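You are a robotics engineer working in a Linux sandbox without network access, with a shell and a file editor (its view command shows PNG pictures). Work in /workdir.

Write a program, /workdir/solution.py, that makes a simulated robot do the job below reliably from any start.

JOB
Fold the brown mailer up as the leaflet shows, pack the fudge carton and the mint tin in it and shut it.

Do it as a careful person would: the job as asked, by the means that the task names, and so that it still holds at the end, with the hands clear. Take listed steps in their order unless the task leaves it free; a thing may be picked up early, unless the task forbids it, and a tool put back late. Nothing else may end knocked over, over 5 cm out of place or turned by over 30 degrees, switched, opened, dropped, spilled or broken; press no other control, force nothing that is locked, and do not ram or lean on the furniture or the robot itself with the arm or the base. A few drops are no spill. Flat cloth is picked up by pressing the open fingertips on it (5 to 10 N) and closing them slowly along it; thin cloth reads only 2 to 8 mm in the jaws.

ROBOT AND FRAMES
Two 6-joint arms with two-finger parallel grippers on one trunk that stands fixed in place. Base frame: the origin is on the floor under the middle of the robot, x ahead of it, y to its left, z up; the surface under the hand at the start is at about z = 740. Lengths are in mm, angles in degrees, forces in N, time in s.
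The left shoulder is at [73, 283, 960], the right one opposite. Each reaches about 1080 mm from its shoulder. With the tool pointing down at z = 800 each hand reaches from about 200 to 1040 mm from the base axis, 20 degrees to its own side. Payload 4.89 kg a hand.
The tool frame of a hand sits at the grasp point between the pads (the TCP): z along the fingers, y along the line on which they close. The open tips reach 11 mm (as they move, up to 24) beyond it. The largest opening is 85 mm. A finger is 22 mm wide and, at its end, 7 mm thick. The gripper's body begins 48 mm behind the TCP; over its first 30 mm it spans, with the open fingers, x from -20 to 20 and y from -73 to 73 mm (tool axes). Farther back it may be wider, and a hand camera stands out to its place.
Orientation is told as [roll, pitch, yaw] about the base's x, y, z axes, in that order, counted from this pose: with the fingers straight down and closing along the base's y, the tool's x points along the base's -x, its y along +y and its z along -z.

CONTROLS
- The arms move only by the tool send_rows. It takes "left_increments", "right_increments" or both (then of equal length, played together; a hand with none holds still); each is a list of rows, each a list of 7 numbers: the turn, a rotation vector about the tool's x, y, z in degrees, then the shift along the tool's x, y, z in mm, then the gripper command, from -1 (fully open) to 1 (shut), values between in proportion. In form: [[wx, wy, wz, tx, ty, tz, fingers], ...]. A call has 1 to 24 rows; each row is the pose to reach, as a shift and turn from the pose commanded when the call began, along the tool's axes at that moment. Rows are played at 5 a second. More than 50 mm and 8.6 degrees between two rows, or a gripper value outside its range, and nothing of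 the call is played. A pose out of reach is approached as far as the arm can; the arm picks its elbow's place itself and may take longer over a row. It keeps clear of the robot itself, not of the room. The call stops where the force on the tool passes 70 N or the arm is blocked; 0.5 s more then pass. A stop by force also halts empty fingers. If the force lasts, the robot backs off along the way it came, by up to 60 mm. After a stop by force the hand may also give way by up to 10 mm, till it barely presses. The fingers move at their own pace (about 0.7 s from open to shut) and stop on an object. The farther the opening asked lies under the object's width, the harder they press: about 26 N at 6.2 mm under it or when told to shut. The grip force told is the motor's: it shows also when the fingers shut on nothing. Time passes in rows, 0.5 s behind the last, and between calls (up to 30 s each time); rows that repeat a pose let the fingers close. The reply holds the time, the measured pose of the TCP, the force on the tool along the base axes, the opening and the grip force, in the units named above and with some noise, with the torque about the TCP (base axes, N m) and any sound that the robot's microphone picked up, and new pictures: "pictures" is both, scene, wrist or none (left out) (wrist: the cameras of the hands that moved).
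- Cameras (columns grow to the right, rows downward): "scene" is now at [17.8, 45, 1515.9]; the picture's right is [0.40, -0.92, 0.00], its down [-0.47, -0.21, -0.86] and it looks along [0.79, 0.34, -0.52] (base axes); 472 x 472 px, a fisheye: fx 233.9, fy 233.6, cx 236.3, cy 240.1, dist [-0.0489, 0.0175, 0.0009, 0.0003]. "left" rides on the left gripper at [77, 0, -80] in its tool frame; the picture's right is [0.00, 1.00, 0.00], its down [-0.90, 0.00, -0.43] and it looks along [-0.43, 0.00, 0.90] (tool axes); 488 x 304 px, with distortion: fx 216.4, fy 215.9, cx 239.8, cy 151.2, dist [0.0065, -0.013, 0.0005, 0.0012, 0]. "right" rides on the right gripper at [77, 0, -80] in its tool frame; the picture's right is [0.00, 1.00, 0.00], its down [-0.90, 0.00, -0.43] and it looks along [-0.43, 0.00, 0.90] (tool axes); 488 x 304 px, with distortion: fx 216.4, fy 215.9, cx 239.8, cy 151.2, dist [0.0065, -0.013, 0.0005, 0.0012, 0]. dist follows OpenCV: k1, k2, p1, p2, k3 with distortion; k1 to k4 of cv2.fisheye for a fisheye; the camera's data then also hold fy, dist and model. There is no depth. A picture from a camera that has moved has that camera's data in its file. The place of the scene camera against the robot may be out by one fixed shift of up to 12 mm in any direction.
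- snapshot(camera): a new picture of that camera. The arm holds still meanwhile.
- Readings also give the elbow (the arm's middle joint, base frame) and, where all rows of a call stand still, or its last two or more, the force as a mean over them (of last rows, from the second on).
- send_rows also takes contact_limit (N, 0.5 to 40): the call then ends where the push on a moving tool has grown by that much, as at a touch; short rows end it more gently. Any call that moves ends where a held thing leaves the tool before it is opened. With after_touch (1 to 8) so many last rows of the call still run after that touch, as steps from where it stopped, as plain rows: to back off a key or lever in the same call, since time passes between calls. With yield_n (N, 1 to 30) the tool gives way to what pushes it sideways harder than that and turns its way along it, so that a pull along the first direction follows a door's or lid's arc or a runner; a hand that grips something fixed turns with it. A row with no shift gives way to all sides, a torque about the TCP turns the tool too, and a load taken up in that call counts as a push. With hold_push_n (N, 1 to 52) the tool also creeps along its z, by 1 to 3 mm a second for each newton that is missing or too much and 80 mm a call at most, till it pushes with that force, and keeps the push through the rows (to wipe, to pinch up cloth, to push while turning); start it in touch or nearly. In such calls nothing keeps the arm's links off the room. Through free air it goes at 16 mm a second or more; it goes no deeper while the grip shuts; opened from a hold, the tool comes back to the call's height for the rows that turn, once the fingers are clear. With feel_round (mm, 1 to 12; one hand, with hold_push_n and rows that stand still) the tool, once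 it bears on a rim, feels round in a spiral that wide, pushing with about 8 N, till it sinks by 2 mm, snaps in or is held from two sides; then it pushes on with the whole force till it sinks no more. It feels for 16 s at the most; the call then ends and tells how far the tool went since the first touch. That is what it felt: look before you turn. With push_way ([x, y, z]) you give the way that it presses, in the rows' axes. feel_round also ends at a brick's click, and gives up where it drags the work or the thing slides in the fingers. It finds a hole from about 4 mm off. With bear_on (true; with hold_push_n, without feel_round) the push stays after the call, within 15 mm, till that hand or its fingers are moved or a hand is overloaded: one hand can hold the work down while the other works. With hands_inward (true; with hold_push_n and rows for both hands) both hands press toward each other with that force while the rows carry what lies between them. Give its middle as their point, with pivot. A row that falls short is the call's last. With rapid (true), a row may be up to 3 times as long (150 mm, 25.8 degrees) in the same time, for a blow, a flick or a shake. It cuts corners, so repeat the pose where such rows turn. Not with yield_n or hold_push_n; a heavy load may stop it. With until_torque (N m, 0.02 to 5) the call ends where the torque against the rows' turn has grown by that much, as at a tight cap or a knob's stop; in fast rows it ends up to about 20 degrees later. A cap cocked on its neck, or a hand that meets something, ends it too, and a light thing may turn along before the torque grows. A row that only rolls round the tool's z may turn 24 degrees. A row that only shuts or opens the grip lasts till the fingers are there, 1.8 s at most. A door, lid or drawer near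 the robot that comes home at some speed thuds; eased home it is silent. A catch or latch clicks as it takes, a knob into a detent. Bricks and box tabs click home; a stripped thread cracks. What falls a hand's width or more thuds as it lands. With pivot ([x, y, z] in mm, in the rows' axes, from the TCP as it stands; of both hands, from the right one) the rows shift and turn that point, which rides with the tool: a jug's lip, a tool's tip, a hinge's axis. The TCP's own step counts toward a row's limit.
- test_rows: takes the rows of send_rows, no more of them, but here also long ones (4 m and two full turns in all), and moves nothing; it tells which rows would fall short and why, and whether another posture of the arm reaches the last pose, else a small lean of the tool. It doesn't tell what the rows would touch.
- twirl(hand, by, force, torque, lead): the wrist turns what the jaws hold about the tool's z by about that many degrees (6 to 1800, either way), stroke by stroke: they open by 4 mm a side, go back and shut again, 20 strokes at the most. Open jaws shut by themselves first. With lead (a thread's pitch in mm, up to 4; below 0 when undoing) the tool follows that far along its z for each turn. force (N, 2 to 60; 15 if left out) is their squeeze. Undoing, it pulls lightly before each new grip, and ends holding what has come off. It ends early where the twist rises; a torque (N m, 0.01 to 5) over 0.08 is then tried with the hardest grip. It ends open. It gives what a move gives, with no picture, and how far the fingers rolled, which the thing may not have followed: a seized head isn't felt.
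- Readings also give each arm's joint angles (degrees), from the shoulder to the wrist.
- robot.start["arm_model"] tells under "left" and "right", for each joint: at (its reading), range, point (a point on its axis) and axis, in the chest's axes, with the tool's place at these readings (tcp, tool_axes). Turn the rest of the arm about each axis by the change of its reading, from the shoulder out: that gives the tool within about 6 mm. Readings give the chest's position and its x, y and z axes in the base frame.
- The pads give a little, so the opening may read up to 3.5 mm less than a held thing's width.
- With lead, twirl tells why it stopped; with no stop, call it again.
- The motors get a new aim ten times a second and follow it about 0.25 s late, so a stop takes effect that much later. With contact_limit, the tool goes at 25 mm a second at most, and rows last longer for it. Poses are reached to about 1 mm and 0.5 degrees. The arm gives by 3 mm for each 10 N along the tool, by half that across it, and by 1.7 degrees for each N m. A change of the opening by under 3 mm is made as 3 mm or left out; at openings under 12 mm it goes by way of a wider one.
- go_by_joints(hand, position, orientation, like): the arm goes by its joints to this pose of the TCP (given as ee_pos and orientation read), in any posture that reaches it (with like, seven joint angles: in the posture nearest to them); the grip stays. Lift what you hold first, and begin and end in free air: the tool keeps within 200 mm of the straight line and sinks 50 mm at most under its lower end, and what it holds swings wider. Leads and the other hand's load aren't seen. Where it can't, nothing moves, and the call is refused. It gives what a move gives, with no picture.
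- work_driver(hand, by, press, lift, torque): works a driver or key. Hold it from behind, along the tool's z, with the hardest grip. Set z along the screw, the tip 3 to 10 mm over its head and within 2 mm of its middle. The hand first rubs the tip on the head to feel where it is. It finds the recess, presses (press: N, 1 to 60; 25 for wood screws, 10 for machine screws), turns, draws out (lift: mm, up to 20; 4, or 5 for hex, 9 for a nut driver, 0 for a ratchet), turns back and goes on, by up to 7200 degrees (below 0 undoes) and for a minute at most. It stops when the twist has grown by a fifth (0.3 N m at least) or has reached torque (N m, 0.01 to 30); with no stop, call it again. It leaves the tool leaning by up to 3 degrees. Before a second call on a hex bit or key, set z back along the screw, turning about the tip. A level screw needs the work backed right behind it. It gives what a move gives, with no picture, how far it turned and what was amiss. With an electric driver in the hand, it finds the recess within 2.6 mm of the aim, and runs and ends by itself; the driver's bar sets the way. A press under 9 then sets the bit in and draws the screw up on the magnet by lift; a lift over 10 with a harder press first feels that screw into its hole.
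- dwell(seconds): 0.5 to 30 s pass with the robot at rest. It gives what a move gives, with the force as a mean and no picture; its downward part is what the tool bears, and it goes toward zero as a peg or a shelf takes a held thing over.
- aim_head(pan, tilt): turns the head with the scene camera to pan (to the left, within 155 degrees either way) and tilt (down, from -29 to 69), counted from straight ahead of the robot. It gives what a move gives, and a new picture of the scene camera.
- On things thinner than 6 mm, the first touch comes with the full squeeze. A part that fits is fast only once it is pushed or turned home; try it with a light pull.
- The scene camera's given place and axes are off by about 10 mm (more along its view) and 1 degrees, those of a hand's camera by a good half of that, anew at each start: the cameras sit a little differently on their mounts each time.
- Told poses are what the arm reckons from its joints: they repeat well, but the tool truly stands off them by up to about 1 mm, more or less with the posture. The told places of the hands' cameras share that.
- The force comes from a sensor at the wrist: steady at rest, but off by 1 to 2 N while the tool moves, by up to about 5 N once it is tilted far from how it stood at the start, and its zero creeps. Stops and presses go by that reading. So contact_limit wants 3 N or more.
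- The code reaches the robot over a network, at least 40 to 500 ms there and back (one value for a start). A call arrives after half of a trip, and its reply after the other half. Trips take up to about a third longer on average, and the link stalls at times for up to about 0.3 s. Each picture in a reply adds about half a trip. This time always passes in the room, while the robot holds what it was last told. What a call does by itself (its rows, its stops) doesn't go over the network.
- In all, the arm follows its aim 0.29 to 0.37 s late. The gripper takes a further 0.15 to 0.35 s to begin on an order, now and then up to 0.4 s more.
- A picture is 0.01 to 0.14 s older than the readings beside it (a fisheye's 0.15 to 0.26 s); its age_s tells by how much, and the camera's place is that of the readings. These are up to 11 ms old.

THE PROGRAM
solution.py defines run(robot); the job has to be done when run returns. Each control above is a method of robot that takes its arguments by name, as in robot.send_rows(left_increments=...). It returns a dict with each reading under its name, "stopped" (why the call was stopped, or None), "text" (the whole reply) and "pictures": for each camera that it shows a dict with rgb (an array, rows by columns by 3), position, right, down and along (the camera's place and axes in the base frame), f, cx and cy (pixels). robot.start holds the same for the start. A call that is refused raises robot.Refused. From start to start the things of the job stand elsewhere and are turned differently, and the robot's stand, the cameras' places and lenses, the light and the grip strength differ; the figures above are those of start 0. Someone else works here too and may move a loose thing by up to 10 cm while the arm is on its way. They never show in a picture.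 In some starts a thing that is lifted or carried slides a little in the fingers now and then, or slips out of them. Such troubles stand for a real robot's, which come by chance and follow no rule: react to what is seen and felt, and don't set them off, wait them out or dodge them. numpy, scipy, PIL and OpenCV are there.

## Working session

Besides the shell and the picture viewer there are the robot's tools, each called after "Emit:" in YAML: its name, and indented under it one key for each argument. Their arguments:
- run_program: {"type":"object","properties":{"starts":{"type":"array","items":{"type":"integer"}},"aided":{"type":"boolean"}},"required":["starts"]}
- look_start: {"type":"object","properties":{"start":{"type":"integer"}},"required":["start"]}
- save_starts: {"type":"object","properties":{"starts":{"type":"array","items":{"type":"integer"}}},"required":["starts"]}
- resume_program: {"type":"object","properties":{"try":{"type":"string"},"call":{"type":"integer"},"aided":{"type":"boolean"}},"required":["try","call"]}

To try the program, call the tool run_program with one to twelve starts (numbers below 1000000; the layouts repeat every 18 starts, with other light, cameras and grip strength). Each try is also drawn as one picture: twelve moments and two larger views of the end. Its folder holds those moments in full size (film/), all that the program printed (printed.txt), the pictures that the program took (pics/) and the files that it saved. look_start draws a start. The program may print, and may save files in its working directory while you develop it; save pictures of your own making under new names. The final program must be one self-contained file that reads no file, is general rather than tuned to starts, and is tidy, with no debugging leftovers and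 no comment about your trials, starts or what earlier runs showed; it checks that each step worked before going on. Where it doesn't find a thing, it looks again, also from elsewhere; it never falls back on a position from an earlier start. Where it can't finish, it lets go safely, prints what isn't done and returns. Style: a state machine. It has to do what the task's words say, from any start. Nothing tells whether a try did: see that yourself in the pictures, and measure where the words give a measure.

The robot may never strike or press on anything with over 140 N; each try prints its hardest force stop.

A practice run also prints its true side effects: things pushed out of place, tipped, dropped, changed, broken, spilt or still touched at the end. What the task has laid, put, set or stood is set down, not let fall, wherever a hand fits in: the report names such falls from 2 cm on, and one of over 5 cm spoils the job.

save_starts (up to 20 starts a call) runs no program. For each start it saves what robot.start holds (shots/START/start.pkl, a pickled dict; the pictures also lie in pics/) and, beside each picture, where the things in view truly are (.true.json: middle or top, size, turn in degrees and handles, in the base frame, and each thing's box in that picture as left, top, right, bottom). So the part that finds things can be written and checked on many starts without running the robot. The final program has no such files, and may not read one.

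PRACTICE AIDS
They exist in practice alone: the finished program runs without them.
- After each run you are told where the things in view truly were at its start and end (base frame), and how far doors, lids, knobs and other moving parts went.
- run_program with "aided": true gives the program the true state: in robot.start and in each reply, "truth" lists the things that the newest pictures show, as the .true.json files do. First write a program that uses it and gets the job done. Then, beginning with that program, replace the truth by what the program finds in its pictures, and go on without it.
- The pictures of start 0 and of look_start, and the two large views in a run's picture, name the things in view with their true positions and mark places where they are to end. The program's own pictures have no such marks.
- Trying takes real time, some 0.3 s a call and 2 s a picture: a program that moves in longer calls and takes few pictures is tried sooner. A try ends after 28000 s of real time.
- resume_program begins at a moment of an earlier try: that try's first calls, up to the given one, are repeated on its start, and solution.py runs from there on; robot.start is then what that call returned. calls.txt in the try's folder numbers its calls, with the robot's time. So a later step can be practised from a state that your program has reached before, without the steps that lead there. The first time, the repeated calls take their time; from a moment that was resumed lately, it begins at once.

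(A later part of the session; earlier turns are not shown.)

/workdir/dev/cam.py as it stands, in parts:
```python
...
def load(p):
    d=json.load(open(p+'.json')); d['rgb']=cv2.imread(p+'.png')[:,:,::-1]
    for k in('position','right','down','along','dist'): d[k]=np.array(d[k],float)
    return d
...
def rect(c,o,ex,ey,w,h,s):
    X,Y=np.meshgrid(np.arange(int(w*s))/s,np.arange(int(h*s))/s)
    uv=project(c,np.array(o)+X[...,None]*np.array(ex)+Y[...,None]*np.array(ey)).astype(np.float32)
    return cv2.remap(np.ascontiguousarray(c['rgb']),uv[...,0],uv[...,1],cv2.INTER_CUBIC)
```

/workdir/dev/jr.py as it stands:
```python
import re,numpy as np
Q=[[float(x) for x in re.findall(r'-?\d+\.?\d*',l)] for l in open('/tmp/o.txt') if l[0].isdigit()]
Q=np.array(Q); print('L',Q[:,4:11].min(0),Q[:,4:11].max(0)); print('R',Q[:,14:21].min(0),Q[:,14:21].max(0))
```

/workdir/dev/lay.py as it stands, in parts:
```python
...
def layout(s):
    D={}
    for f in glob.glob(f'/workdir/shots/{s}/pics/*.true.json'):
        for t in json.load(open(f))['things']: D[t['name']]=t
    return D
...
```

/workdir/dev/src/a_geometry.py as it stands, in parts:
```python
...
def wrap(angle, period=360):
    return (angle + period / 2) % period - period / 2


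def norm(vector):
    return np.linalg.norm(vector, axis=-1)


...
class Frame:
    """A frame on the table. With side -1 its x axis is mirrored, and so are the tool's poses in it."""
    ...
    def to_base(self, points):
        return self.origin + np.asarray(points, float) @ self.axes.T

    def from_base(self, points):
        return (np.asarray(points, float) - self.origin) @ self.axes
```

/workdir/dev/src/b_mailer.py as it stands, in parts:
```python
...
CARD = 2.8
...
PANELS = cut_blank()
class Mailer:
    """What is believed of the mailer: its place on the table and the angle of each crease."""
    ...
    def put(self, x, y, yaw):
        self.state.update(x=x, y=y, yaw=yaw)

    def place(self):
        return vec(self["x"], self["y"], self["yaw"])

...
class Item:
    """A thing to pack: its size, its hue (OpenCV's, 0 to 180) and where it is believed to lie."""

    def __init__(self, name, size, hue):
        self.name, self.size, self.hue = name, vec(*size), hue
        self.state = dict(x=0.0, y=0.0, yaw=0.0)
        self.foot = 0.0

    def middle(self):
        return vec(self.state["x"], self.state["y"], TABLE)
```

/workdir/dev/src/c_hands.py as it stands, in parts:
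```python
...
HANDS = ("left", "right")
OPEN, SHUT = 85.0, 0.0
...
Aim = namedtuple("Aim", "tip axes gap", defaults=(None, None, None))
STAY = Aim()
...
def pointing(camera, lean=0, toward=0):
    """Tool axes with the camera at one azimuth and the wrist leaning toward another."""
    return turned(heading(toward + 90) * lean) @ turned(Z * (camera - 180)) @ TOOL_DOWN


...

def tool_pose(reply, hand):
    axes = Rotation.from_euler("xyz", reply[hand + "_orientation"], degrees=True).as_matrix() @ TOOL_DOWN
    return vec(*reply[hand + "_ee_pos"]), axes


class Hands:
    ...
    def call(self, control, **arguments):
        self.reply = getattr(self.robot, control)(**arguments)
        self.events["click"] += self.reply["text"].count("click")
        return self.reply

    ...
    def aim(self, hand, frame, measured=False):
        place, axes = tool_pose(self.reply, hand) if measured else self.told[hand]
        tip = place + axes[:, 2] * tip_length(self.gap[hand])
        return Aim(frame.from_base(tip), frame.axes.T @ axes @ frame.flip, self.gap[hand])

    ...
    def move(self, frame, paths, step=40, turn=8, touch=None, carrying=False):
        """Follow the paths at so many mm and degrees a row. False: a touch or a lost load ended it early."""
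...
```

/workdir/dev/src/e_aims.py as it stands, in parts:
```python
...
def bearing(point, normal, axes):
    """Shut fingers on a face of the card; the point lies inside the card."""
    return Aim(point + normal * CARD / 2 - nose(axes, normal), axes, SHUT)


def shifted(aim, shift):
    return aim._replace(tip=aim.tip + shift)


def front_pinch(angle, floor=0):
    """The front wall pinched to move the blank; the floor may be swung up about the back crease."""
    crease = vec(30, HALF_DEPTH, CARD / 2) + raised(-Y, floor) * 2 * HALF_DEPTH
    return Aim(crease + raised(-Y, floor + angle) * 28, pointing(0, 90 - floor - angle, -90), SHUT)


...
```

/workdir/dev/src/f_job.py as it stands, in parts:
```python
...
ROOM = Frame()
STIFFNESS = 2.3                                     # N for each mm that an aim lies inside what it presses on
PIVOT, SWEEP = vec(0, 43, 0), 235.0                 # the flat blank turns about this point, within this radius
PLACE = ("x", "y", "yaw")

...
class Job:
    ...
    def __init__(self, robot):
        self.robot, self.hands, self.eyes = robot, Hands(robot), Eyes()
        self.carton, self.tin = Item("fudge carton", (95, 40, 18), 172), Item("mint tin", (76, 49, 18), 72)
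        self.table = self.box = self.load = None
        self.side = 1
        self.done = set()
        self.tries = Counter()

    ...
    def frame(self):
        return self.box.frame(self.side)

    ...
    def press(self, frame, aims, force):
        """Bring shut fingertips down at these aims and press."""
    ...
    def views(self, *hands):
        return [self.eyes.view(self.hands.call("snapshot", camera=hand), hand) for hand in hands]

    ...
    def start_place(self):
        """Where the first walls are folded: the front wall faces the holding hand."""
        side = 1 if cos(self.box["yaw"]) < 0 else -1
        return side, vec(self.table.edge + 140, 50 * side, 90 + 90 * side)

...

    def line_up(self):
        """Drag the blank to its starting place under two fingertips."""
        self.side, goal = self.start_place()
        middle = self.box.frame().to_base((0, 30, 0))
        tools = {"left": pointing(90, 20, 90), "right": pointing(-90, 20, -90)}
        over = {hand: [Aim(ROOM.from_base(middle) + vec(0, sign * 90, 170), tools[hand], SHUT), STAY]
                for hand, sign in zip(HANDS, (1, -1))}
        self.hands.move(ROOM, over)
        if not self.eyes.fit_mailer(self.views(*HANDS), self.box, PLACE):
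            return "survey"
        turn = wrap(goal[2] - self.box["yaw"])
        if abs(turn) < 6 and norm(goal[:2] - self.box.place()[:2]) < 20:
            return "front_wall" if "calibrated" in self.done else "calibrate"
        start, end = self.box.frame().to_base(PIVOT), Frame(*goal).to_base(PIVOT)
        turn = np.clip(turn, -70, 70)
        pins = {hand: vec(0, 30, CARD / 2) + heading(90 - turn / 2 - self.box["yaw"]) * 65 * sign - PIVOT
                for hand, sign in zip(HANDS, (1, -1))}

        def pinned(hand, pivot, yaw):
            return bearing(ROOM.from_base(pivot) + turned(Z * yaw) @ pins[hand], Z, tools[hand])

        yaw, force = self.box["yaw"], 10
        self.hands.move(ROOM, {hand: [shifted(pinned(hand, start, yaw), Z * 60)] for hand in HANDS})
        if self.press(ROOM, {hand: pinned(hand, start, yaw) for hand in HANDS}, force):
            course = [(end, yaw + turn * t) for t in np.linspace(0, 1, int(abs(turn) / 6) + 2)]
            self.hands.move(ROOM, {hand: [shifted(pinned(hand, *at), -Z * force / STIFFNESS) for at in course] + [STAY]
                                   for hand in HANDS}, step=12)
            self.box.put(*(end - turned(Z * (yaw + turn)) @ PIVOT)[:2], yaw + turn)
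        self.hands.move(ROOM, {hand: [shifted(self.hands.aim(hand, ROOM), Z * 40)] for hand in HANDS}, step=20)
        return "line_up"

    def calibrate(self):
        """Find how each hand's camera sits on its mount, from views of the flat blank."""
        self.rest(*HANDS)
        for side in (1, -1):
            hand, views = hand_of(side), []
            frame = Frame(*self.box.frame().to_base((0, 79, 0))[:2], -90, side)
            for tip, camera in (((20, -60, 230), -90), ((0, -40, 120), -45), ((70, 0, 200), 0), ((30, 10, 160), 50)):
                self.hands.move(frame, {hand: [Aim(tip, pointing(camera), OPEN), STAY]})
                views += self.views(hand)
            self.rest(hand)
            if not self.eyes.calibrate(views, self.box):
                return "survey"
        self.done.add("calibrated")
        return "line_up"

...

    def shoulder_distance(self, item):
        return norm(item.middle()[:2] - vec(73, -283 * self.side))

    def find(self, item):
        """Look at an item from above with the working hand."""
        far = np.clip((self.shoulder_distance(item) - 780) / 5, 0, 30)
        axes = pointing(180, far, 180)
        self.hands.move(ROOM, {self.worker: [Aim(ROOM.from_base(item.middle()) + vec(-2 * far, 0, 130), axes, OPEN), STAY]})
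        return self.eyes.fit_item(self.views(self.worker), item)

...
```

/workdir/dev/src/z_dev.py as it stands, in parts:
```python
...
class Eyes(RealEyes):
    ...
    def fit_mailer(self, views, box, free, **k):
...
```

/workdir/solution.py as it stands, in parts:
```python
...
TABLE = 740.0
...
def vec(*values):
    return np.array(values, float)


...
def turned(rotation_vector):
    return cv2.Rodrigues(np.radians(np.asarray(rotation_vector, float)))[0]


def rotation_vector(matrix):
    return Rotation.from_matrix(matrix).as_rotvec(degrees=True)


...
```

```bash
cd /workdir/dev; cat > t.py <<'E'
import cam,cv2,numpy as np
ims=[]
for s in (1,4,7,8,9,12,15,16):
    c=cam.load(f'/workdir/shots/{s}/pics/000_scene')
    im=cam.rect(c,[1300,850,740],[0,-1,0],[-1,0,0],1700,1050,.25)
    cv2.putText(im,str(s),(5,20),0,.6,(255,255,0),2); ims.append(im)
cv2.imwrite('/workdir/m.png',np.vstack([np.hstack(ims[i:i+4]) for i in(0,4)])[:,:,::-1])
E
python3 t.py
```

```text
(no output)
```

View /workdir/m.png

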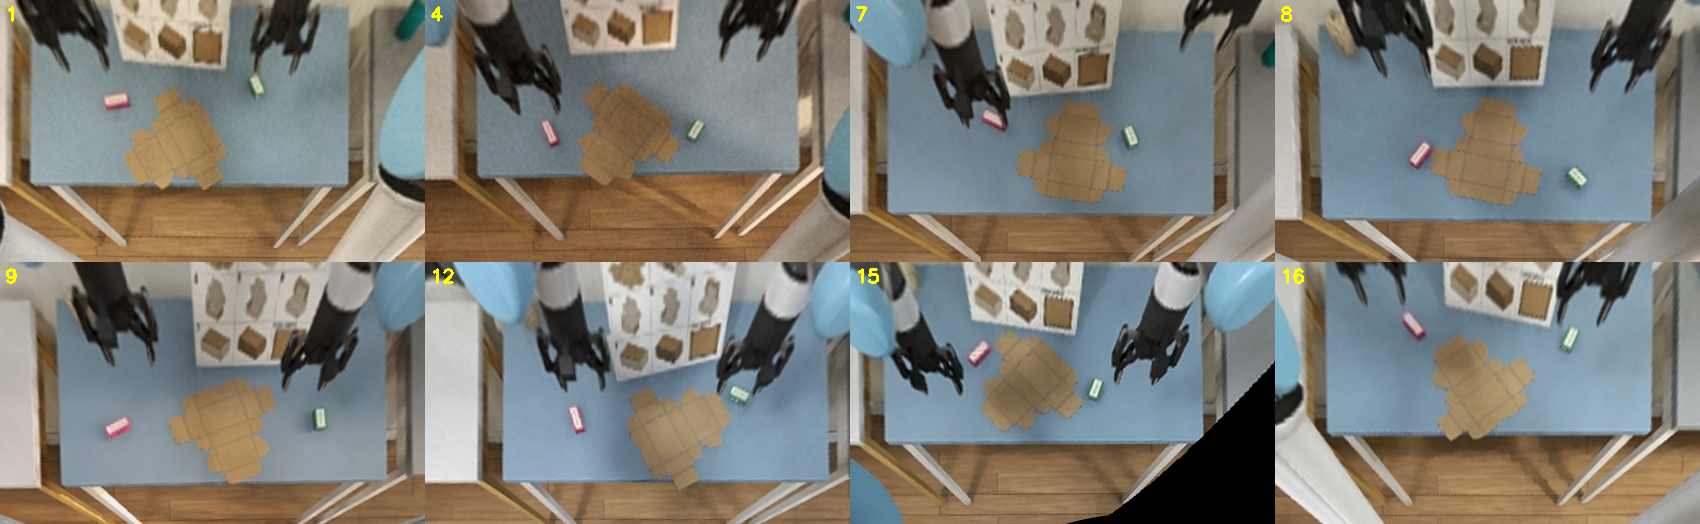

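```bash
cd /workdir/dev; python3 - <<'E'
p='/workdir/dev/src/b_mailer.py'; s=open(p).read()
s=s.replace('''its size, its hue (OpenCV's, 0 to 180) and where''','''its size, its tint (1 pink, -1 green) and where''').replace("def __init__(self, name, size, hue):","def __init__(self, name, size, tint):").replace("self.name, self.size, self.hue = name, vec(*size), hue","self.name, self.size, self.tint = name, vec(*size), tint")
s+='''class Table:
    """The table's near edge (x) and its two ends (y)."""

    def __init__(self, edge, right, left):
        self.edge, self.right, self.left = edge, right, left

    def spots(self):
        """Places within easy reach where an item may be set aside."""
        return [vec(x, y, TABLE) for x in np.arange(self.edge + 90, min(self.edge + 350, 900), 20)
                for y in np.arange(max(self.right + 80, -520), min(self.left - 80, 520), 20)]


'''
open(p,'w').write(s)
p='/workdir/dev/src/f_job.py'; s=open(p).read()
s=s.replace("(95, 40, 18), 172)","(95, 40, 18), 1)").replace("(76, 49, 18), 72)","(76, 49, 18), -1)")
open(p,'w').write(s)
p='/workdir/dev/src/z_dev.py'; s=open(p).read()
s=s.replace("i.hue","i.tint"); open(p,'w').write(s)
E
cat > src/d_eyes.py <<'E'
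# ------------------------------------------------------------------------------------------------- the eyes

class View:
    """A picture and the camera that took it."""

    def __init__(self, picture, tool_axes=None):
        self.rgb = np.asarray(picture["rgb"], np.float32)
        self.position = vec(*picture["position"])
        self.axes = turned(rotation_vector(np.column_stack([picture[name] for name in ("right", "down", "along")])))
        self.tool_axes = tool_axes
        self.focus = vec(picture["f"], picture.get("fy", picture["f"]))
        self.centre = vec(picture["cx"], picture["cy"])
        self.lens = np.r_[picture.get("dist", []), np.zeros(5)]
        self.fisheye = picture.get("model") == "fisheye"

    def project(self, points):
        x, y, z = np.moveaxis((points - self.position) @ self.axes, -1, 0)
        k = self.lens
        if self.fisheye:
            radius = np.hypot(x, y) + 1e-9
            angle = np.arctan2(radius, z)
            scale = angle * np.polyval([k[3], k[2], k[1], k[0], 1], angle ** 2) / radius
            u, v = x * scale, y * scale
        else:
            x, y = (np.clip(value / np.maximum(z, 1e-3), -2, 2) for value in (x, y))
            square = x * x + y * y
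            scale = np.polyval([k[4], k[1], k[0], 1], square)
            u = x * scale + 2 * k[2] * x * y + k[3] * (square + 2 * x * x)
            v = y * scale + 2 * k[3] * x * y + k[2] * (square + 2 * y * y)
        return np.stack([u, v], -1) * self.focus + self.centre


def sample(image, pixels):
    return cv2.remap(image, pixels.astype(np.float32), None, cv2.INTER_LINEAR)


def grid(xs, ys, height):
    return np.stack(np.broadcast_arrays(xs[:, None], ys[None, :], TABLE + height), -1)


def chroma(rgb):
    """Warmth (red against blue) and tint (magenta against green), both free of the brightness."""
    red, green, blue = np.moveaxis(np.log(rgb + 8), -1, 0)
    return red - blue, (red + blue) / 2 - green


def blank_stencil(yaw, cell):
    """The flat blank (1) and a margin round it (-1), as a square array centred on the floor panel."""
    half = int(300 / cell)
    mask = np.zeros((2 * half + 1,) * 2, np.uint8)
    for panel in PANELS.values():
        corners = np.array(panel.outline) @ turned(Z * yaw)[:2, :2].T / cell + half
        cv2.fillConvexPoly(mask, np.round(corners[:, ::-1] * 16).astype(np.int32), 1, shift=4)
    return 2 * mask.astype(np.float32) - cv2.dilate(mask, np.ones((2 * int(16 / cell) + 1,) * 2, np.uint8))


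def match_blank(evidence, points, yaws):
    """The best place of the flat blank in a top view that holds 1 for card and -1 for table."""
    cell, best = points[1, 0, 0] - points[0, 0, 0], (-np.inf,)
    for yaw in yaws:
        stencil = blank_stencil(yaw, cell)
        score = cv2.filter2D(evidence, -1, stencil, borderType=cv2.BORDER_CONSTANT) / np.abs(stencil).sum()
        at = np.unravel_index(score.argmax(), score.shape)
        best = max(best, (score[at], *points[at][:2], yaw))
    return best


class Eyes:
    def view(self, reply, hand):
        return reply

    def survey(self, picture, items):
        """The table, the flat blank and the items, roughly, in a picture of the head camera."""
        view = View(picture)
        xs, ys = np.arange(250.0, 1300, 5), np.arange(-900.0, 900, 5)
        points = grid(xs, ys, CARD)
        rgb = cv2.GaussianBlur(sample(view.rgb, view.project(points)), (0, 0), 0.8)
        warmth, tint = chroma(rgb)
        near = (np.abs(points[..., 0] - 800) < 150) & (np.abs(points[..., 1]) < 500)
        cool = near & (warmth < np.percentile(warmth[near], 40))
        table_warmth, table_tint, light = (np.median(value[cool]) for value in (warmth, tint, rgb[..., 2]))
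        warmth, tint = warmth - table_warmth, tint - table_tint
        blue = (np.abs(warmth) < 0.15) & (np.abs(tint) < 0.06) & (rgb[..., 2] > 0.5 * light)
        _, labels = cv2.connectedComponents(cv2.morphologyEx(blue.astype(np.uint8), cv2.MORPH_OPEN, np.ones((3, 3))))
        blue = labels == np.bincount(labels[cool & (labels > 0)]).argmax()
        edge = np.percentile(xs[blue[:, np.abs(ys) < 450].argmax(0)], 30) + 18
        band = blue[(xs > edge + 20) & (xs < edge + 250)]
        table = Table(edge, np.median(ys[band.argmax(1)]), np.median(ys[::-1][band[:, ::-1].argmax(1)]))
        top = ((points[..., 0] > edge - 10) & (points[..., 0] < edge + 650)
               & (points[..., 1] > table.right) & (points[..., 1] < table.left))
        evidence = (top & (warmth > 0.5) & (np.abs(tint) < 0.15)).astype(np.float32) - blue
        yaw = match_blank(evidence, points, np.arange(-180, 180, 6))[3]
        score, *place = match_blank(evidence, points, yaw + np.arange(-4, 5))
        found = score > 0.55
        for item in items:
            tint = chroma(sample(view.rgb, view.project(grid(xs, ys, item.size[2] / 2))))[1] - table_tint
            strength = cv2.GaussianBlur(np.clip(item.tint * tint - 0.06, 0, 0.2) * top, (0, 0), 5)
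            at = np.unravel_index(strength.argmax(), strength.shape)
            item.state.update(zip("xy", points[at]))
            found &= strength[at] > 0.01
            self.dbg = getattr(self, 'dbg', [])[-1:] + [(score, strength[at])]
        return table, Mailer(*place) if found else None


E
cat > t.py <<'E'
import cam,numpy as np,lay,time
G={}; exec(open('/workdir/solution.py').read(),G)
for s in range(18):
    c=cam.load(f'/workdir/shots/{s}/pics/000_scene'); D=lay.layout(s); E=G['RealEyes']()
    I=[G['Item']('fudge carton',(95,40,18),1),G['Item']('mint tin',(76,49,18),-1)]; t=time.time()
    T,B=E.survey(c,I); m=D['brown mailer']
    print(s,T.edge,T.right,T.left,B and (B.place()-[*m['centre'][:2],m['yaw']]),*[i.middle()[:2]-D[i.name]['centre'][:2] for i in I],np.round(E.dbg,3).tolist(),round(time.time()-t,1))
E
./bd; python3 t.py
```

```text
0 523.0 -625.0 630.0 [ 5. -1. -1.] [-18. -12.] [-12.  11.] [[0.8100000023841858, 0.07100000232458115], [0.8100000023841858, 0.03099999949336052]] 0.2
1 578.0 -535.0 720.0 [ 8. -5.  0.] [ -8. -14.] [-2. 18.] [[0.800000011920929, 0.08799999952316284], [0.800000011920929, 0.03999999910593033]] 0.2
2 563.0 -615.0 640.0 [-4.  8. -1.] [-17.  -3.] [-21.  10.] [[0.7269999980926514, 0.0860000029206276], [0.7269999980926514, 0.03099999949336052]] 0.2
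3 588.0 -710.0 580.0 [24. -7.  1.] [  1. -13.] [ 16. -13.] [[0.8709999918937683, 0.08799999952316284], [0.8709999918937683, 0.035999998450279236]] 0.2
4 623.0 -630.0 635.0 [4. 5. 1.] [-27. -12.] [1. 3.] [[0.8090000152587891, 0.06700000166893005], [0.8090000152587891, 0.03500000014901161]] 0.2
5 523.0 -570.0 685.0 [2. 0. 0.] [ -7. -26.] [-19.   7.] [[0.8230000138282776, 0.07699999958276749], [0.8230000138282776, 0.02800000086426735]] 0.2
6 563.0 -600.0 675.0 [ -6. -11.  -1.] [-39. -23.] [-13.  -1.] [[0.7739999890327454, 0.07999999821186066], [0.7739999890327454, 0.02800000086426735]] 0.2
7 468.0 -595.0 695.0 [-8. -1.  0.] [-17.   3.] [-12.   8.] [[0.8870000243186951, 0.07800000160932541], [0.8870000243186951, 0.0430000014603138]] 0.2
8 438.0 -650.0 660.0 [25.  1.  0.] [19.  3.] [8. 1.] [[0.8579999804496765, 0.09399999678134918], [0.8579999804496765, 0.03700000047683716]] 0.2
9 433.0 -680.0 605.0 [17.  6.  1.] [-1.  2.] [21. 16.] [[0.8539999723434448, 0.09099999815225601], [0.8539999723434448, 0.04600000008940697]] 0.2
10 473.0 -680.0 600.0 [ 0. 10.  0.] [-28.   3.] [-3. 18.] [[0.8309999704360962, 0.07500000298023224], [0.8309999704360962, 0.03700000047683716]] 0.2
11 588.0 -660.0 660.0 [35.  0. -1.] [14. -7.] [31. -5.] [[0.8450000286102295, 0.09099999815225601], [0.8450000286102295, 0.03400000184774399]] 0.2
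12 443.0 22.5 535.0 None [-56. -16.] [299. 861.] [[0.1120000034570694, 0.06700000166893005], [0.1120000034570694, 0.0]] 0.2
13 473.0 -610.0 655.0 [ 0. 19.  0.] [-25.  -3.] [-10.  33.] [[0.8209999799728394, 0.07599999755620956], [0.8209999799728394, 0.041999999433755875]] 0.2
14 548.0 -600.0 695.0 [37. -6.  0.] [ 25. -14.] [20. -9.] [[0.8579999804496765, 0.09300000220537186], [0.8579999804496765, 0.04600000008940697]] 0.2
15 598.0 -555.0 705.0 [-29.  18.   0.] [-43.  13.] [-32.  22.] [[0.8320000171661377, 0.09200000017881393], [0.8320000171661377, 0.035999998450279236]] 0.2
16 633.0 -645.0 640.0 [21. -5.  0.] [ -4. -13.] [24. -7.] [[0.8270000219345093, 0.09099999815225601], [0.8270000219345093, 0.02800000086426735]] 0.2
17 508.0 -540.0 695.0 [-21. -16.   0.] [-40. -44.] [-32.  -5.] [[0.7250000238418579, 0.07400000095367432], [0.7250000238418579, 0.023000000044703484]] 0.2
```

```bash
cd /workdir/dev; python3 - <<'E'
p='/workdir/dev/src/d_eyes.py'; s=open(p).read()
s=s.replace('''        blue = labels == np.bincount(labels[cool & (labels > 0)]).argmax()
''','''        blue = (labels > 0) & (np.bincount(labels[cool], minlength=labels.max() + 1) > 200)[labels]
''')
open(p,'w').write(s)
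E
./bd; python3 t.py | cut -c1-90 | sed -n '12,14p'; sed -i '/self.dbg/d' src/d_eyes.py; ./bd log=True
```

```text
11 588.0 -660.0 660.0 [35.  0. -1.] [14. -7.] [31. -5.] [[0.8450000286102295, 0.0909999981
12 443.0 -755.0 535.0 [-29. -10.   1.] [-56. -16.] [-36.   1.] [[0.8299999833106995, 0.067
13 473.0 -610.0 655.0 [ 0. 19.  0.] [-25.  -3.] [-10.  33.] [[0.8209999799728394, 0.075999
```

Emit:
run_program:
  starts: [0]
  aided: true

```text
start 0: the program ran to its end; ended at 86 s after 77 calls; force stops 0; side effects: none; picture: runs/037_start0/film.png
truly, at the start (base frame, mm): brown mailer middle [685.0, 101.0, 741.0], turned 168.0 degrees; fudge carton middle [743.0, 352.0, 749.0], turned 175.0 degrees; brown mailer inside top [684.0, 97.0, 743.0], turned 168.0 degrees; mint tin middle [812.0, -246.0, 749.0], turned 172.0 degrees; brown mailer tuck flap middle [632.0, -137.0, 741.0], turned to -0.0 degrees (shut 90.0, open 0.0); brown mailer left lid wing middle [745.0, -83.0, 741.0], turned to 0.0 degrees (shut 90.0, open 0.0); brown mailer lid middle [649.0, -61.0, 741.0], turned to -0.0 degrees (shut 90.0, open 0.0); brown mailer right front ear middle [596.0, 204.0, 741.0], turned to -0.0 degrees (shut 90.0, open 0.0); brown mailer front wall middle [703.0, 182.0, 741.0], turned to 0.0 degrees (shut 90.0, open 0.0); brown mailer left back ear middle [773.0, -3.0, 741.0], turned to 0.0 degrees (shut 90.0, open 0.0); brown mailer right lid wing middle [553.0, -40.0, 741.0], turned to 0.0 degrees (shut 90.0, open 0.0); brown mailer back wall middle [667.0, 19.0, 741.0], turned to -0.0 degrees (shut 90.0, open 0.0); brown mailer right outer wall middle [570.0, 126.0, 741.0], turned to -0.0 degrees (shut 90.0, open 0.0); brown mailer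 left front ear middle [809.0, 158.0, 741.0], turned to -0.0 degrees (shut 90.0, open 0.0); brown mailer right wall top middle [538.0, 133.0, 741.0], turned to -0.0 degrees (shut 90.0, open 0.0); brown mailer right inner wall middle [506.0, 140.0, 741.0], turned to -0.0 degrees (shut 90.0, open 0.0)
truly, at the end (base frame, mm): brown mailer middle [670.0, 50.0, 742.0], turned 170.0 degrees; fudge carton middle [743.0, 352.0, 749.0], turned 175.0 degrees; brown mailer inside top [669.0, 46.0, 743.0], turned 170.0 degrees; mint tin middle [812.0, -246.0, 749.0], turned 172.0 degrees; brown mailer front wall middle [685.0, 132.0, 742.0], turned to 0.0 degrees (shut 90.0, open 0.0); brown mailer lid middle [640.0, -113.0, 742.0], turned to 0.0 degrees (shut 90.0, open 0.0); brown mailer back wall middle [654.0, -33.0, 742.0], turned to -0.0 degrees (shut 90.0, open 0.0); brown mailer right front ear middle [578.0, 150.0, 742.0], turned to 0.0 degrees (shut 90.0, open 0.0); brown mailer left lid wing middle [737.0, -131.0, 742.0], turned to 0.1 degrees (shut 90.0, open 0.0); brown mailer left back ear middle [762.0, -51.0, 742.0], turned to 0.1 degrees (shut 90.0, open 0.0); brown mailer right outer wall middle [553.0, 71.0, 742.0], turned to 0.0 degrees (shut 90.0, open 0.0); brown mailer tuck flap middle [626.0, -190.0, 742.0], turned to -0.0 degrees (shut 90.0, open 0.0); brown mailer right lid wing middle [543.0, -96.0, 742.0], turned to 0.1 degrees (shut 90.0, open 0.0); brown mailer right back ear middle [548.0, -11.0, 742.0], turned to 0.1 degrees (shut 90.0, open 0.0); brown mailer right wall top middle [521.0, 77.0, 742.0], turned to -0.0 degrees (shut 90.0, open 0.0); brown mailer left front ear middle [791.0, 111.0, 742.0], turned to 0.0 degrees (shut 90.0,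 open 0.0)
truly, parts that move: brown mailer tuck flap turns from 90 (shut) to 0 (open) degrees: -0 at the start, -0 to -0 on the way, -0 at the end; brown mailer left lid wing turns from 90 (shut) to 0 (open) degrees: 0 at the start, 0 to 0.1 on the way, 0.1 at the end; brown mailer lid turns from 90 (shut) to 0 (open) degrees: -0 at the start, -0 to -0 on the way, 0 at the end; brown mailer right front ear turns from 90 (shut) to 0 (open) degrees: -0 at the start, -0 to -0 on the way, 0 at the end; brown mailer front wall turns from 90 (shut) to 0 (open) degrees: 0 at the start, 0 to 0 on the way, 0 at the end; brown mailer left back ear turns from 90 (shut) to 0 (open) degrees: 0 at the start, 0 to 0.1 on the way, 0.1 at the end; brown mailer right lid wing turns from 90 (shut) to 0 (open) degrees: 0 at the start, 0 to 0.1 on the way, 0.1 at the end; brown mailer back wall turns from 90 (shut) to 0 (open) degrees: -0 at the start, -0 to -0 on the way, -0 at the end
== survey +1 call 0 t=0
== clear_table +1 call 2 t=4
== line_up +1 call 2 t=4
  T[6] look d[0. 0.] -0.5 t0
  H[9] press L[  5.1 -27.3   6.5] e[-0.3 -0.1  5.5] F[ 4.2  0.7 12.1] g0.0 R[-5.3 87.   6.3] e[ 0.1 -0.2  5.4] F[ 1.9  1.1 11.1] g0.0
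== line_up +1 call 11 t=16
  T[15] look d[-14.  -7.] -12.1 t0
  H[18] press L[  5.3 -26.8   6.5] e[0.  0.4 5.6] F[ 3.7 -0.2 13.6] g0.0 R[-4.6 87.5  6.3] e[0.7 0.3 5.4] F[ 1.4  1.  11. ] g0.0
== line_up +1 call 20 t=26
  T[24] look d[-11.  -1.] -11.5 t0
  H[27] press L[  4.5 -27.    6.3] e[-0.5  0.2  5.4] F[ 1.7 -0.1 10.9] g0.0 R[-5.2 86.9  6.4] e[-0.1 -0.4  5.5] F[ 2.9  0.8 12.5] g0.0
== line_up +1 call 29 t=34
  T[33] look d[-11.  -1.] -11.5 t0
  H[36] press L[  5.  -27.2   6.1] e[0.  0.  5.2] F[ 3.3  0.5 12.4] g0.0 R[-5.2 87.2  6.5] e[-0.2 -0.1  5.6] F[ 3.8  1.  11.4] g0.0
== line_up +1 call 38 t=44
  T[42] look d[-11.  -1.] -11.0 t0
  H[45] press L[  4.9 -27.5   6.4] e[ 0.2 -0.3  5.5] F[ 1.7 -0.5 11.5] g0.0 R[-5.2 87.2  6.3] e[-0.5 -0.   5.4] F[ 3.5  1.6 11.3] g0.0
== line_up +1 call 47 t=52
  T[51] look d[-11.  -0.] -11.0 t0
  H[54] press L[  4.3 -28.    6.6] e[-0.5 -0.8  5.7] F[ 2.7  0.5 12.7] g0.0 R[-5.3 88.3  6.5] e[-0.5  1.   5.6] F[2.3 0.8 9.4] g0.0
== line_up +1 call 56 t=61
  T[60] look d[-12.  -0.] -11.0 t0
  H[63] press L[  4.4 -27.4   6.5] e[-0.4 -0.2  5.6] F[ 3.4  0.2 12.5] g0.0 R[-5.1 87.5  6.5] e[-0.4  0.2  5.6] F[1.9 0.9 9.8] g0.0
== line_up +1 call 65 t=70
  T[69] look d[-11.  -0.] -10.5 t0
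  H[72] press L[  5.1 -27.1   6.5] e[0.5 0.2 5.6] F[ 2.3  0.4 13. ] g0.0 R[-4.7 87.1  6.3] e[-0.2 -0.1  5.4] F[ 3.   1.5 12.6] g0.0
Not done: the step 'line_up' and those after it (it did not work in 8 tries).
END call 76 t 85.5
  T[77] end d[-12.  -0.] -10.4 t0
```

```bash
cd /workdir/dev; python3 - <<'E'
p='/workdir/dev/src/f_job.py'; s=open(p).read()
a=s.index('    def line_up'); b=s.index('    def calibrate')
s=s[:a]+'''    def line_up(self):
        """Look at the blank with both hands; go on if it lies at its starting place."""
        middle = ROOM.from_base(self.box.frame().to_base(PIVOT))
        self.hands.move(ROOM, {hand: [Aim(middle + vec(0, -110 * side, 190), pinning(side), SHUT), STAY]
                               for side, hand in ((side, hand_of(side)) for side in (1, -1))})
        if not self.eyes.fit_mailer(self.views(*HANDS), self.box, PLACE):
            return "survey"
        self.side, goal = self.start_place()
        if abs(wrap(goal[2] - self.box["yaw"])) > 6 or norm(goal[:2] - self.box.place()[:2]) > 20:
            return "drag"
        return "front_wall" if "calibrated" in self.done else "calibrate"

    def drag(self):
        """Drag and turn the blank under two fingertips, pressed on panels that lie far apart."""
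        goal, yaw, force = self.start_place()[1], self.box["yaw"], 9
        turn = np.clip(1.1 * wrap(goal[2] - yaw), -55, 55)
        start, end = self.box.frame().to_base(PIVOT), Frame(*goal).to_base(PIVOT)
        course = [(start + (end - start) * t, yaw + turn * t) for t in np.linspace(0, 1, int(abs(turn) / 6) + 2)]
        tracks = np.array([[ROOM.from_base(pivot) + turned(Z * angle) @ (pin - PIVOT) for pivot, angle in course]
                           for pin in PINS])
        tracks = tracks[tracks[:, :, 0].min(1) > self.table.edge + 50]
        paths = {}
        for side in (1, -1):
            track = tracks[(-side * tracks[:, :, 1] - np.maximum(tracks[:, :, 0] - 880, 0)).min(1).argmax()]
            paths[hand_of(side)] = [bearing(point, Z, pinning(side)) for point in track]
        self.hands.move(ROOM, {hand: [shifted(path[0], Z * 60)] for hand, path in paths.items()})
        if self.press(ROOM, {hand: path[0] for hand, path in paths.items()}, force):
            self.hands.move(ROOM, {hand: [shifted(aim, -Z * force / STIFFNESS) for aim in path] + [STAY]
                                   for hand, path in paths.items()}, step=14)
            self.box.put(*(end - turned(Z * (yaw + turn)) @ PIVOT)[:2], yaw + turn)
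        self.hands.move(ROOM, {hand: [shifted(self.hands.aim(hand, ROOM), Z * 40)] for hand in HANDS}, step=20)
        return "line_up"

'''+s[b:]
s=s.replace('''PLACE = ("x"''','''PINS = [vec(side * x, y, CARD / 2) for side in (1, -1)        # the middles of the blank's outer panels
        for x, y in ((183, 0), (108, -80), (108, 80), (100, 178), (25, -84), (25, 243))]
PLACE = ("x"''')
open(p,'w').write(s)
p='/workdir/dev/src/e_aims.py'; s=open(p).read()
s=s.replace('''def front_pinch(''','''def pinning(side):
    """Tool axes in the base frame for a hand that leans to its own side, with the camera looking inward."""
    return pointing(-90 * side, 15, -90 * side)


def front_pinch(''')
open(p,'w').write(s)
E
./bd stop=calibrate;  for a in "8 440" "15 600" "4 620" "10 470"; do echo "--- $a"; python3 off2.py $a 1 200 > /tmp/o.txt; grep -v '^[0-9]' /tmp/o.txt | grep -v "^== "|head -12; python3 jr.py; done; ./bd log=True
```

```text
--- 8 440
END call 35 t 52.3
worst (np.float64(43.97579495517118), 'Lknuckle-table+10', 16) t 52
L [-33. -23.   0.  95. 100.  75. -84.] [ 11.  36.   0. 123. 153.  90.  10.]
R [-33. -23.   0.  81. 100.  75. -87.] [ 12.  48.   0. 123. 151.  90.  -6.]
--- 15 600
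   CHECK call 33: 108 Lknuckle-table+10 right j3 limit right unreachable
   CHECK call 34: 56 Lknuckle-table+10 right j3 limit right unreachable
   CHECK call 35: 44 Lknuckle-table+10 right j3 limit right unreachable
   CHECK call 36: 44 Lknuckle-table+10 right j3 limit right unreachable right j1 limit
   CHECK call 37: 44 Lknuckle-table+10 right j3 limit right j1 limit
   CHECK call 38: 64 Lknuckle-table+10 right j3 limit right j1 limit
   CHECK call 39: 102 Rarm-table right j3 limit right j1 limit
END call 52 t 85.49999999999999
worst (np.float64(43.97579495517118), 'Lknuckle-table+10', 35) t 85
L [-33. -23.   0.  55. 100.  75. -91.] [  9.  59.   0. 123. 173.  90.  -2.]
R [-33. -23.   0. -91.  33.  75. -82.] [ 15. 130.   0. 123. 131.  90.  31.]
--- 4 620
END call 27 t 41.9
worst (np.float64(43.97579495517118), 'Lknuckle-table+10', 16) t 42
L [-33. -23.   0.  53. 100.  75. -89.] [  9.  62.   0. 123. 135.  90.   3.]
R [-33. -23.   0.  47. 100.  75. -82.] [ 12.  64.   0. 123. 134.  90.  36.]
--- 10 470
END call 41 t 63.4
worst (np.float64(43.97579495517118), 'Lknuckle-table+10', 27) t 63
L [-33. -23.   0.  54. 100.  75. -82.] [ 17.  59.   0. 123. 146.  90.   8.]
R [-33. -23.   0.  79. 100.  75. -90.] [ 11.  48.   0. 123. 148.  90.   1.]
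```

Emit:
run_program:
  starts: [0]
  aided: true

```text
start 0: the program crashed; ended at 9 s after 6 calls; force stops 0; side effects: none; picture: runs/038_start0/film.png
truly, at the start (base frame, mm): brown mailer middle [685.0, 101.0, 741.0], turned 168.0 degrees; fudge carton middle [743.0, 352.0, 749.0], turned 175.0 degrees; brown mailer inside top [684.0, 97.0, 743.0], turned 168.0 degrees; mint tin middle [812.0, -246.0, 749.0], turned 172.0 degrees; brown mailer tuck flap middle [632.0, -137.0, 741.0], turned to -0.0 degrees (shut 90.0, open 0.0); brown mailer left lid wing middle [745.0, -83.0, 741.0], turned to 0.0 degrees (shut 90.0, open 0.0); brown mailer lid middle [649.0, -61.0, 741.0], turned to -0.0 degrees (shut 90.0, open 0.0); brown mailer right front ear middle [596.0, 204.0, 741.0], turned to -0.0 degrees (shut 90.0, open 0.0); brown mailer front wall middle [703.0, 182.0, 741.0], turned to 0.0 degrees (shut 90.0, open 0.0); brown mailer left back ear middle [773.0, -3.0, 741.0], turned to 0.0 degrees (shut 90.0, open 0.0); brown mailer right lid wing middle [553.0, -40.0, 741.0], turned to 0.0 degrees (shut 90.0, open 0.0); brown mailer back wall middle [667.0, 19.0, 741.0], turned to -0.0 degrees (shut 90.0, open 0.0); brown mailer right outer wall middle [570.0, 126.0, 741.0], turned to -0.0 degrees (shut 90.0, open 0.0); brown mailer left front ear middle [809.0, 158.0, 741.0], turned to -0.0 degrees (shut 90.0, open 0.0); brown mailer right wall top middle [538.0, 133.0, 741.0], turned to -0.0 degrees (shut 90.0, open 0.0); brown mailer right inner wall middle [506.0, 140.0, 741.0], turned to -0.0 degrees (shut 90.0, open 0.0)
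truly, at the end (base frame, mm): brown mailer middle [685.0, 101.0, 741.0], turned 168.0 degrees; fudge carton middle [743.0, 352.0, 749.0], turned 175.0 degrees; brown mailer inside top [684.0, 97.0, 743.0], turned 168.0 degrees; mint tin middle [812.0, -246.0, 749.0], turned 172.0 degrees; brown mailer lid middle [649.0, -61.0, 741.0], turned to -0.0 degrees (shut 90.0, open 0.0); brown mailer front wall middle [703.0, 182.0, 741.0], turned to 0.0 degrees (shut 90.0, open 0.0); brown mailer left lid wing middle [745.0, -83.0, 741.0], turned to 0.0 degrees (shut 90.0, open 0.0); brown mailer back wall middle [667.0, 19.0, 741.0], turned to -0.0 degrees (shut 90.0, open 0.0); brown mailer right front ear middle [596.0, 204.0, 741.0], turned to -0.0 degrees (shut 90.0, open 0.0); brown mailer tuck flap middle [632.0, -137.0, 741.0], turned to -0.0 degrees (shut 90.0, open 0.0); brown mailer left back ear middle [773.0, -3.0, 741.0], turned to 0.0 degrees (shut 90.0, open 0.0); brown mailer right outer wall middle [570.0, 126.0, 741.0], turned to -0.0 degrees (shut 90.0, open 0.0); brown mailer right lid wing middle [553.0, -40.0, 741.0], turned to 0.0 degrees (shut 90.0, open 0.0); brown mailer left front ear middle [809.0, 158.0, 741.0], turned to -0.0 degrees (shut 90.0, open 0.0); brown mailer right wall top middle [538.0, 133.0, 741.0], turned to -0.0 degrees (shut 90.0, open 0.0); brown mailer right back ear middle [561.0, 44.0, 741.0], turned to 0.0 degrees (shut 90.0, open 0.0)
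truly, parts that move: brown mailer tuck flap turns from 90 (shut) to 0 (open) degrees: -0 at the start, -0 to -0 on the way, -0 at the end; brown mailer left lid wing turns from 90 (shut) to 0 (open) degrees: 0 at the start, 0 to 0 on the way, 0 at the end; brown mailer lid turns from 90 (shut) to 0 (open) degrees: -0 at the start, -0 to -0 on the way, -0 at the end; brown mailer right front ear turns from 90 (shut) to 0 (open) degrees: -0 at the start, -0 to -0 on the way, -0 at the end; brown mailer front wall turns from 90 (shut) to 0 (open) degrees: 0 at the start, 0 to 0 on the way, 0 at the end; brown mailer left back ear turns from 90 (shut) to 0 (open) degrees: 0 at the start, 0 to 0 on the way, 0 at the end; brown mailer right lid wing turns from 90 (shut) to 0 (open) degrees: 0 at the start, 0 to 0 on the way, 0 at the end; brown mailer back wall turns from 90 (shut) to 0 (open) degrees: -0 at the start, -0 to -0 on the way, -0 at the end
== survey +1 call 0 t=0
== clear_table +1 call 2 t=4
== line_up +1 call 2 t=4
  T[6] look d[0. 0.] -0.5 t0
Traceback (most recent call last):
  File "solution.py", line 1246, in run
    try: JOB.run(state)
         ~~~~~~~^^^^^^^
  File "solution.py", line 581, in run
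    state = self.step(state)
  File "solution.py", line 1221, in step
    print('== %s %+d call %d t=%.0f' % (state, self.side, self.robot.n, self.hands.reply['time']))
                                                                        ~~~~~~~~~~~~~~~~^^^^^^^^
KeyError: 'time'
Traceback (most recent call last):
  File "solution.py", line 1248, in run
    print('END call', JOB.robot.n, 't', JOB.hands.reply['time'])
                                        ~~~~~~~~~~~~~~~^^^^^^^^
KeyError: 'time'
```

```bash
cd /workdir/dev; python3 - <<'E'
p='/workdir/dev/src/c_hands.py'; s=open(p).read()
s=s.replace("self.reply = getattr(self.robot, control)(**arguments)","self.reply = {**self.reply, **getattr(self.robot, control)(**arguments)}")
s=s.replace('''def tool_pose(''','''def stretch(points, side):
    """How far points lie from the shoulder on the right (1) or left (-1) side, seen from above."""
    return norm(points[..., :2] - vec(73, -283 * side))


def tool_pose(''')
open(p,'w').write(s)
p='/workdir/dev/src/f_job.py'; s=open(p).read()
s=s.replace("track = tracks[(-side * tracks[:, :, 1] - np.maximum(tracks[:, :, 0] - 880, 0)).min(1).argmax()]","track = tracks[(-side * tracks[:, :, 1] - 5 * np.maximum(stretch(tracks, side) - 830, 0)).min(1).argmax()]")
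s=s.replace('''    def shoulder_distance(self, item):
        return norm(item.middle()[:2] - vec(73, -283 * self.side))

''','').replace("self.shoulder_distance(item)","stretch(item.middle(), self.side)")
open(p,'w').write(s)
E
./bd stop=calibrate;  for a in "15 600"; do echo "--- $a"; python3 off2.py $a 1 200 > /tmp/o.txt; grep -v '^[0-9]' /tmp/o.txt | grep -v "^== "|head -12; python3 jr.py; done; ./bd log=True
```

```text
--- 15 600
   CHECK call 33: 0 knuckle-knuckle
   CHECK call 34: 0 knuckle-knuckle
   CHECK call 35: 0 knuckle-knuckle
   CHECK call 36: 0 knuckle-knuckle
   CHECK call 37: 0 knuckle-knuckle
   CHECK call 38: 0 pad-pad
END call 51 t 83.0
worst (np.float64(0.013545414723409976), 'knuckle-knuckle', 35) t 83
L [-33. -23.   0.  55. 100.  75. -91.] [  9.  59.   0. 123. 173.  90.  -2.]
R [-33. -23.   0.  33.  95.  75. -81.] [ 34.  68.   0. 123. 131.  90.  31.]
```

Emit:
run_program:
  starts: [0]
  aided: true

```text
start 0: the program ran to its end; ended at 711 s after 320 calls; force stops 0; side effects: none; picture: runs/039_start0/film.png
truly, at the start (base frame, mm): brown mailer middle [685.0, 101.0, 741.0], turned 168.0 degrees; fudge carton middle [743.0, 352.0, 749.0], turned 175.0 degrees; brown mailer inside top [684.0, 97.0, 743.0], turned 168.0 degrees; mint tin middle [812.0, -246.0, 749.0], turned 172.0 degrees; brown mailer tuck flap middle [632.0, -137.0, 741.0], turned to -0.0 degrees (shut 90.0, open 0.0); brown mailer left lid wing middle [745.0, -83.0, 741.0], turned to 0.0 degrees (shut 90.0, open 0.0); brown mailer lid middle [649.0, -61.0, 741.0], turned to -0.0 degrees (shut 90.0, open 0.0); brown mailer right front ear middle [596.0, 204.0, 741.0], turned to -0.0 degrees (shut 90.0, open 0.0); brown mailer front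 wall middle [703.0, 182.0, 741.0], turned to 0.0 degrees (shut 90.0, open 0.0); brown mailer left back ear middle [773.0, -3.0, 741.0], turned to 0.0 degrees (shut 90.0, open 0.0); brown mailer right lid wing middle [553.0, -40.0, 741.0], turned to 0.0 degrees (shut 90.0, open 0.0); brown mailer back wall middle [667.0, 19.0, 741.0], turned to -0.0 degrees (shut 90.0, open 0.0); brown mailer right outer wall middle [570.0, 126.0, 741.0], turned to -0.0 degrees (shut 90.0, open 0.0); brown mailer left front ear middle [809.0, 158.0, 741.0], turned to -0.0 degrees (shut 90.0, open 0.0); brown mailer right wall top middle [538.0, 133.0, 741.0], turned to -0.0 degrees (shut 90.0, open 0.0); brown mailer right inner wall middle [506.0, 140.0, 741.0], turned to -0.0 degrees (shut 90.0, open 0.0)
truly, at the end (base frame, mm): brown mailer middle [674.0, -51.0, 741.0], turned -27.0 degrees; fudge carton middle [677.0, -49.0, 752.0], turned 153.0 degrees; brown mailer inside top [675.0, -48.0, 743.0], turned -27.0 degrees; mint tin middle [660.0, -75.0, 764.0], turned 153.0 degrees
truly, parts that move: brown mailer tuck flap turns from 90 (shut) to 0 (open) degrees: -0 at the start, -1 to 37.3 on the way, 27.6 at the end; brown mailer left lid wing turns from 90 (shut) to 0 (open) degrees: 0 at the start, 0 to 159.9 on the way, 92.6 at the end; brown mailer lid turns from 90 (shut) to 0 (open) degrees: -0 at the start, -31.8 to 0.8 on the way, -24 at the end; brown mailer right front ear turns from 90 (shut) to 0 (open) degrees: -0 at the start, -0 to 157.8 on the way, 89.5 at the end; brown mailer front wall turns from 90 (shut) to 0 (open) degrees: 0 at the start, 0 to 124.1 on the way, 89.5 at the end; brown mailer left back ear turns from 90 (shut) to 0 (open) degrees: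 0 at the start, -27.8 to 166.4 on the way, 89.5 at the end; brown mailer right lid wing turns from 90 (shut) to 0 (open) degrees: 0 at the start, 0 to 0.2 on the way, 0.1 at the end; brown mailer back wall turns from 90 (shut) to 0 (open) degrees: -0 at the start, -0 to 148.3 on the way, 90.3 at the end
an: row 7 (row 7: joint 3 at its end (1 is at the shoul
  H[288] pinch L[-84.4 -22.   39.4] e[ 0.6  0.  -0.6] F[ 0.1 -0.4 -0.2] g9.7 R[ 29.   80.4 186.7] e[-1.  -0.   0.3] F[-0.4  0.   0.5] g3.2
   [289]  right hand out of reach, approached as far as the arm can: row 6 (row 6: the arm would meet the other arm; sho
  H[293] wait L[-219.9  -19.3  169.8] e[ 0.1  0.7 -0.2] F[-0.4 -0.1  0.2] g40.3 R[ 29.2 -19.8 277.2] e[ -0.8  34.2 153.6] F[-0.7  1.4 -2. ] g2.9
  T[294] wait d[5.8 9.8] -0.3 t37 FL=11 LI=-20 LW=93 LO=90 BA=88 f[ 6.3  5.7 83. ] -0 m[  4.  -26.4  74. ] -0
   [296]  right hand out of reach, approached as far as the arm can: row 17 (row 17: joint 3 at its end (1 is at the sho
== shut +1 call 296 t=671
   [297]  right hand out of reach, approached as far as the arm can: row 1 (row 1: joint 3 at its end (1 is at the shoul
  T[300] look d[ 6.8 37.1] 1.8 t0 LW=93 FL=11 LO=90 LI=-15 BA=89 f[ 8.2 38.8 12. ] 2 m[ 7.1  9.3 25. ] 2
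   [304]  right hand out of reach, approached as far as the arm can: row 10 (row 10: joint 3 at its end (1 is at the sho
   [305]  right hand out of reach, approached as far as the arm can: row 5 (row 5: the arm would meet the other arm; sho
   [306]  right hand out of reach, approached as far as the arm can: row 2 (row 2: the arm would meet the other arm; sho
   [307]  right hand out of reach, approached as far as the arm can: row 1 (row 1: the arm would meet the other arm; sho
   [308]  right hand out of reach, approached as far as the arm can: row 1 (row 1: the arm would meet the other arm; sho
   [309]  right hand out of reach, approached as far as the arm can: row 1 (row 1: the arm would meet the other arm; sho
   [310]  right hand out of reach, approached as far as the arm can: row 1 (row 1: the arm would meet the other arm; sho
  H[311] wait L[ 0.1 66.7 47.3] e[ 0.1  0.2 -0.7] F[-0.1 -0.4 -0.3] g0.0 R[ 32.3 121.4 330.9] e[ 32.3 174.2 277. ] F[0.3 0.4 0.7] g47.5
  T[312] wait d[ 58.8 -74.4] -7.4 t0 LW=93 LI=-24 BA=90 LO=90 FL=28 f[ 61.  -71.5  12. ] -7 m[  53.8 -101.8   24. ] -7
   [313]  right hand out of reach, approached as far as the arm can: row 4 (row 4: joint 3 at its end (1 is at the shoul
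   [316]  right hand out of reach, approached as far as the arm can: row 1 (row 1: joint 3 at its end (1 is at the shoul
  T[318] look d[ 58.8 -74.4] -7.4 t0 FL=28 LW=93 LI=-24 BA=90 LO=90 f[ 61.  -71.5  12. ] -7 m[  53.8 -101.8   24. ] -7
END call 319 t 710.9
  T[320] end d[0. 0.] 0.3 t0 f[ 1.7  3.2 12. ] 0 m[ -1.4 -27.7  24. ] 0
```

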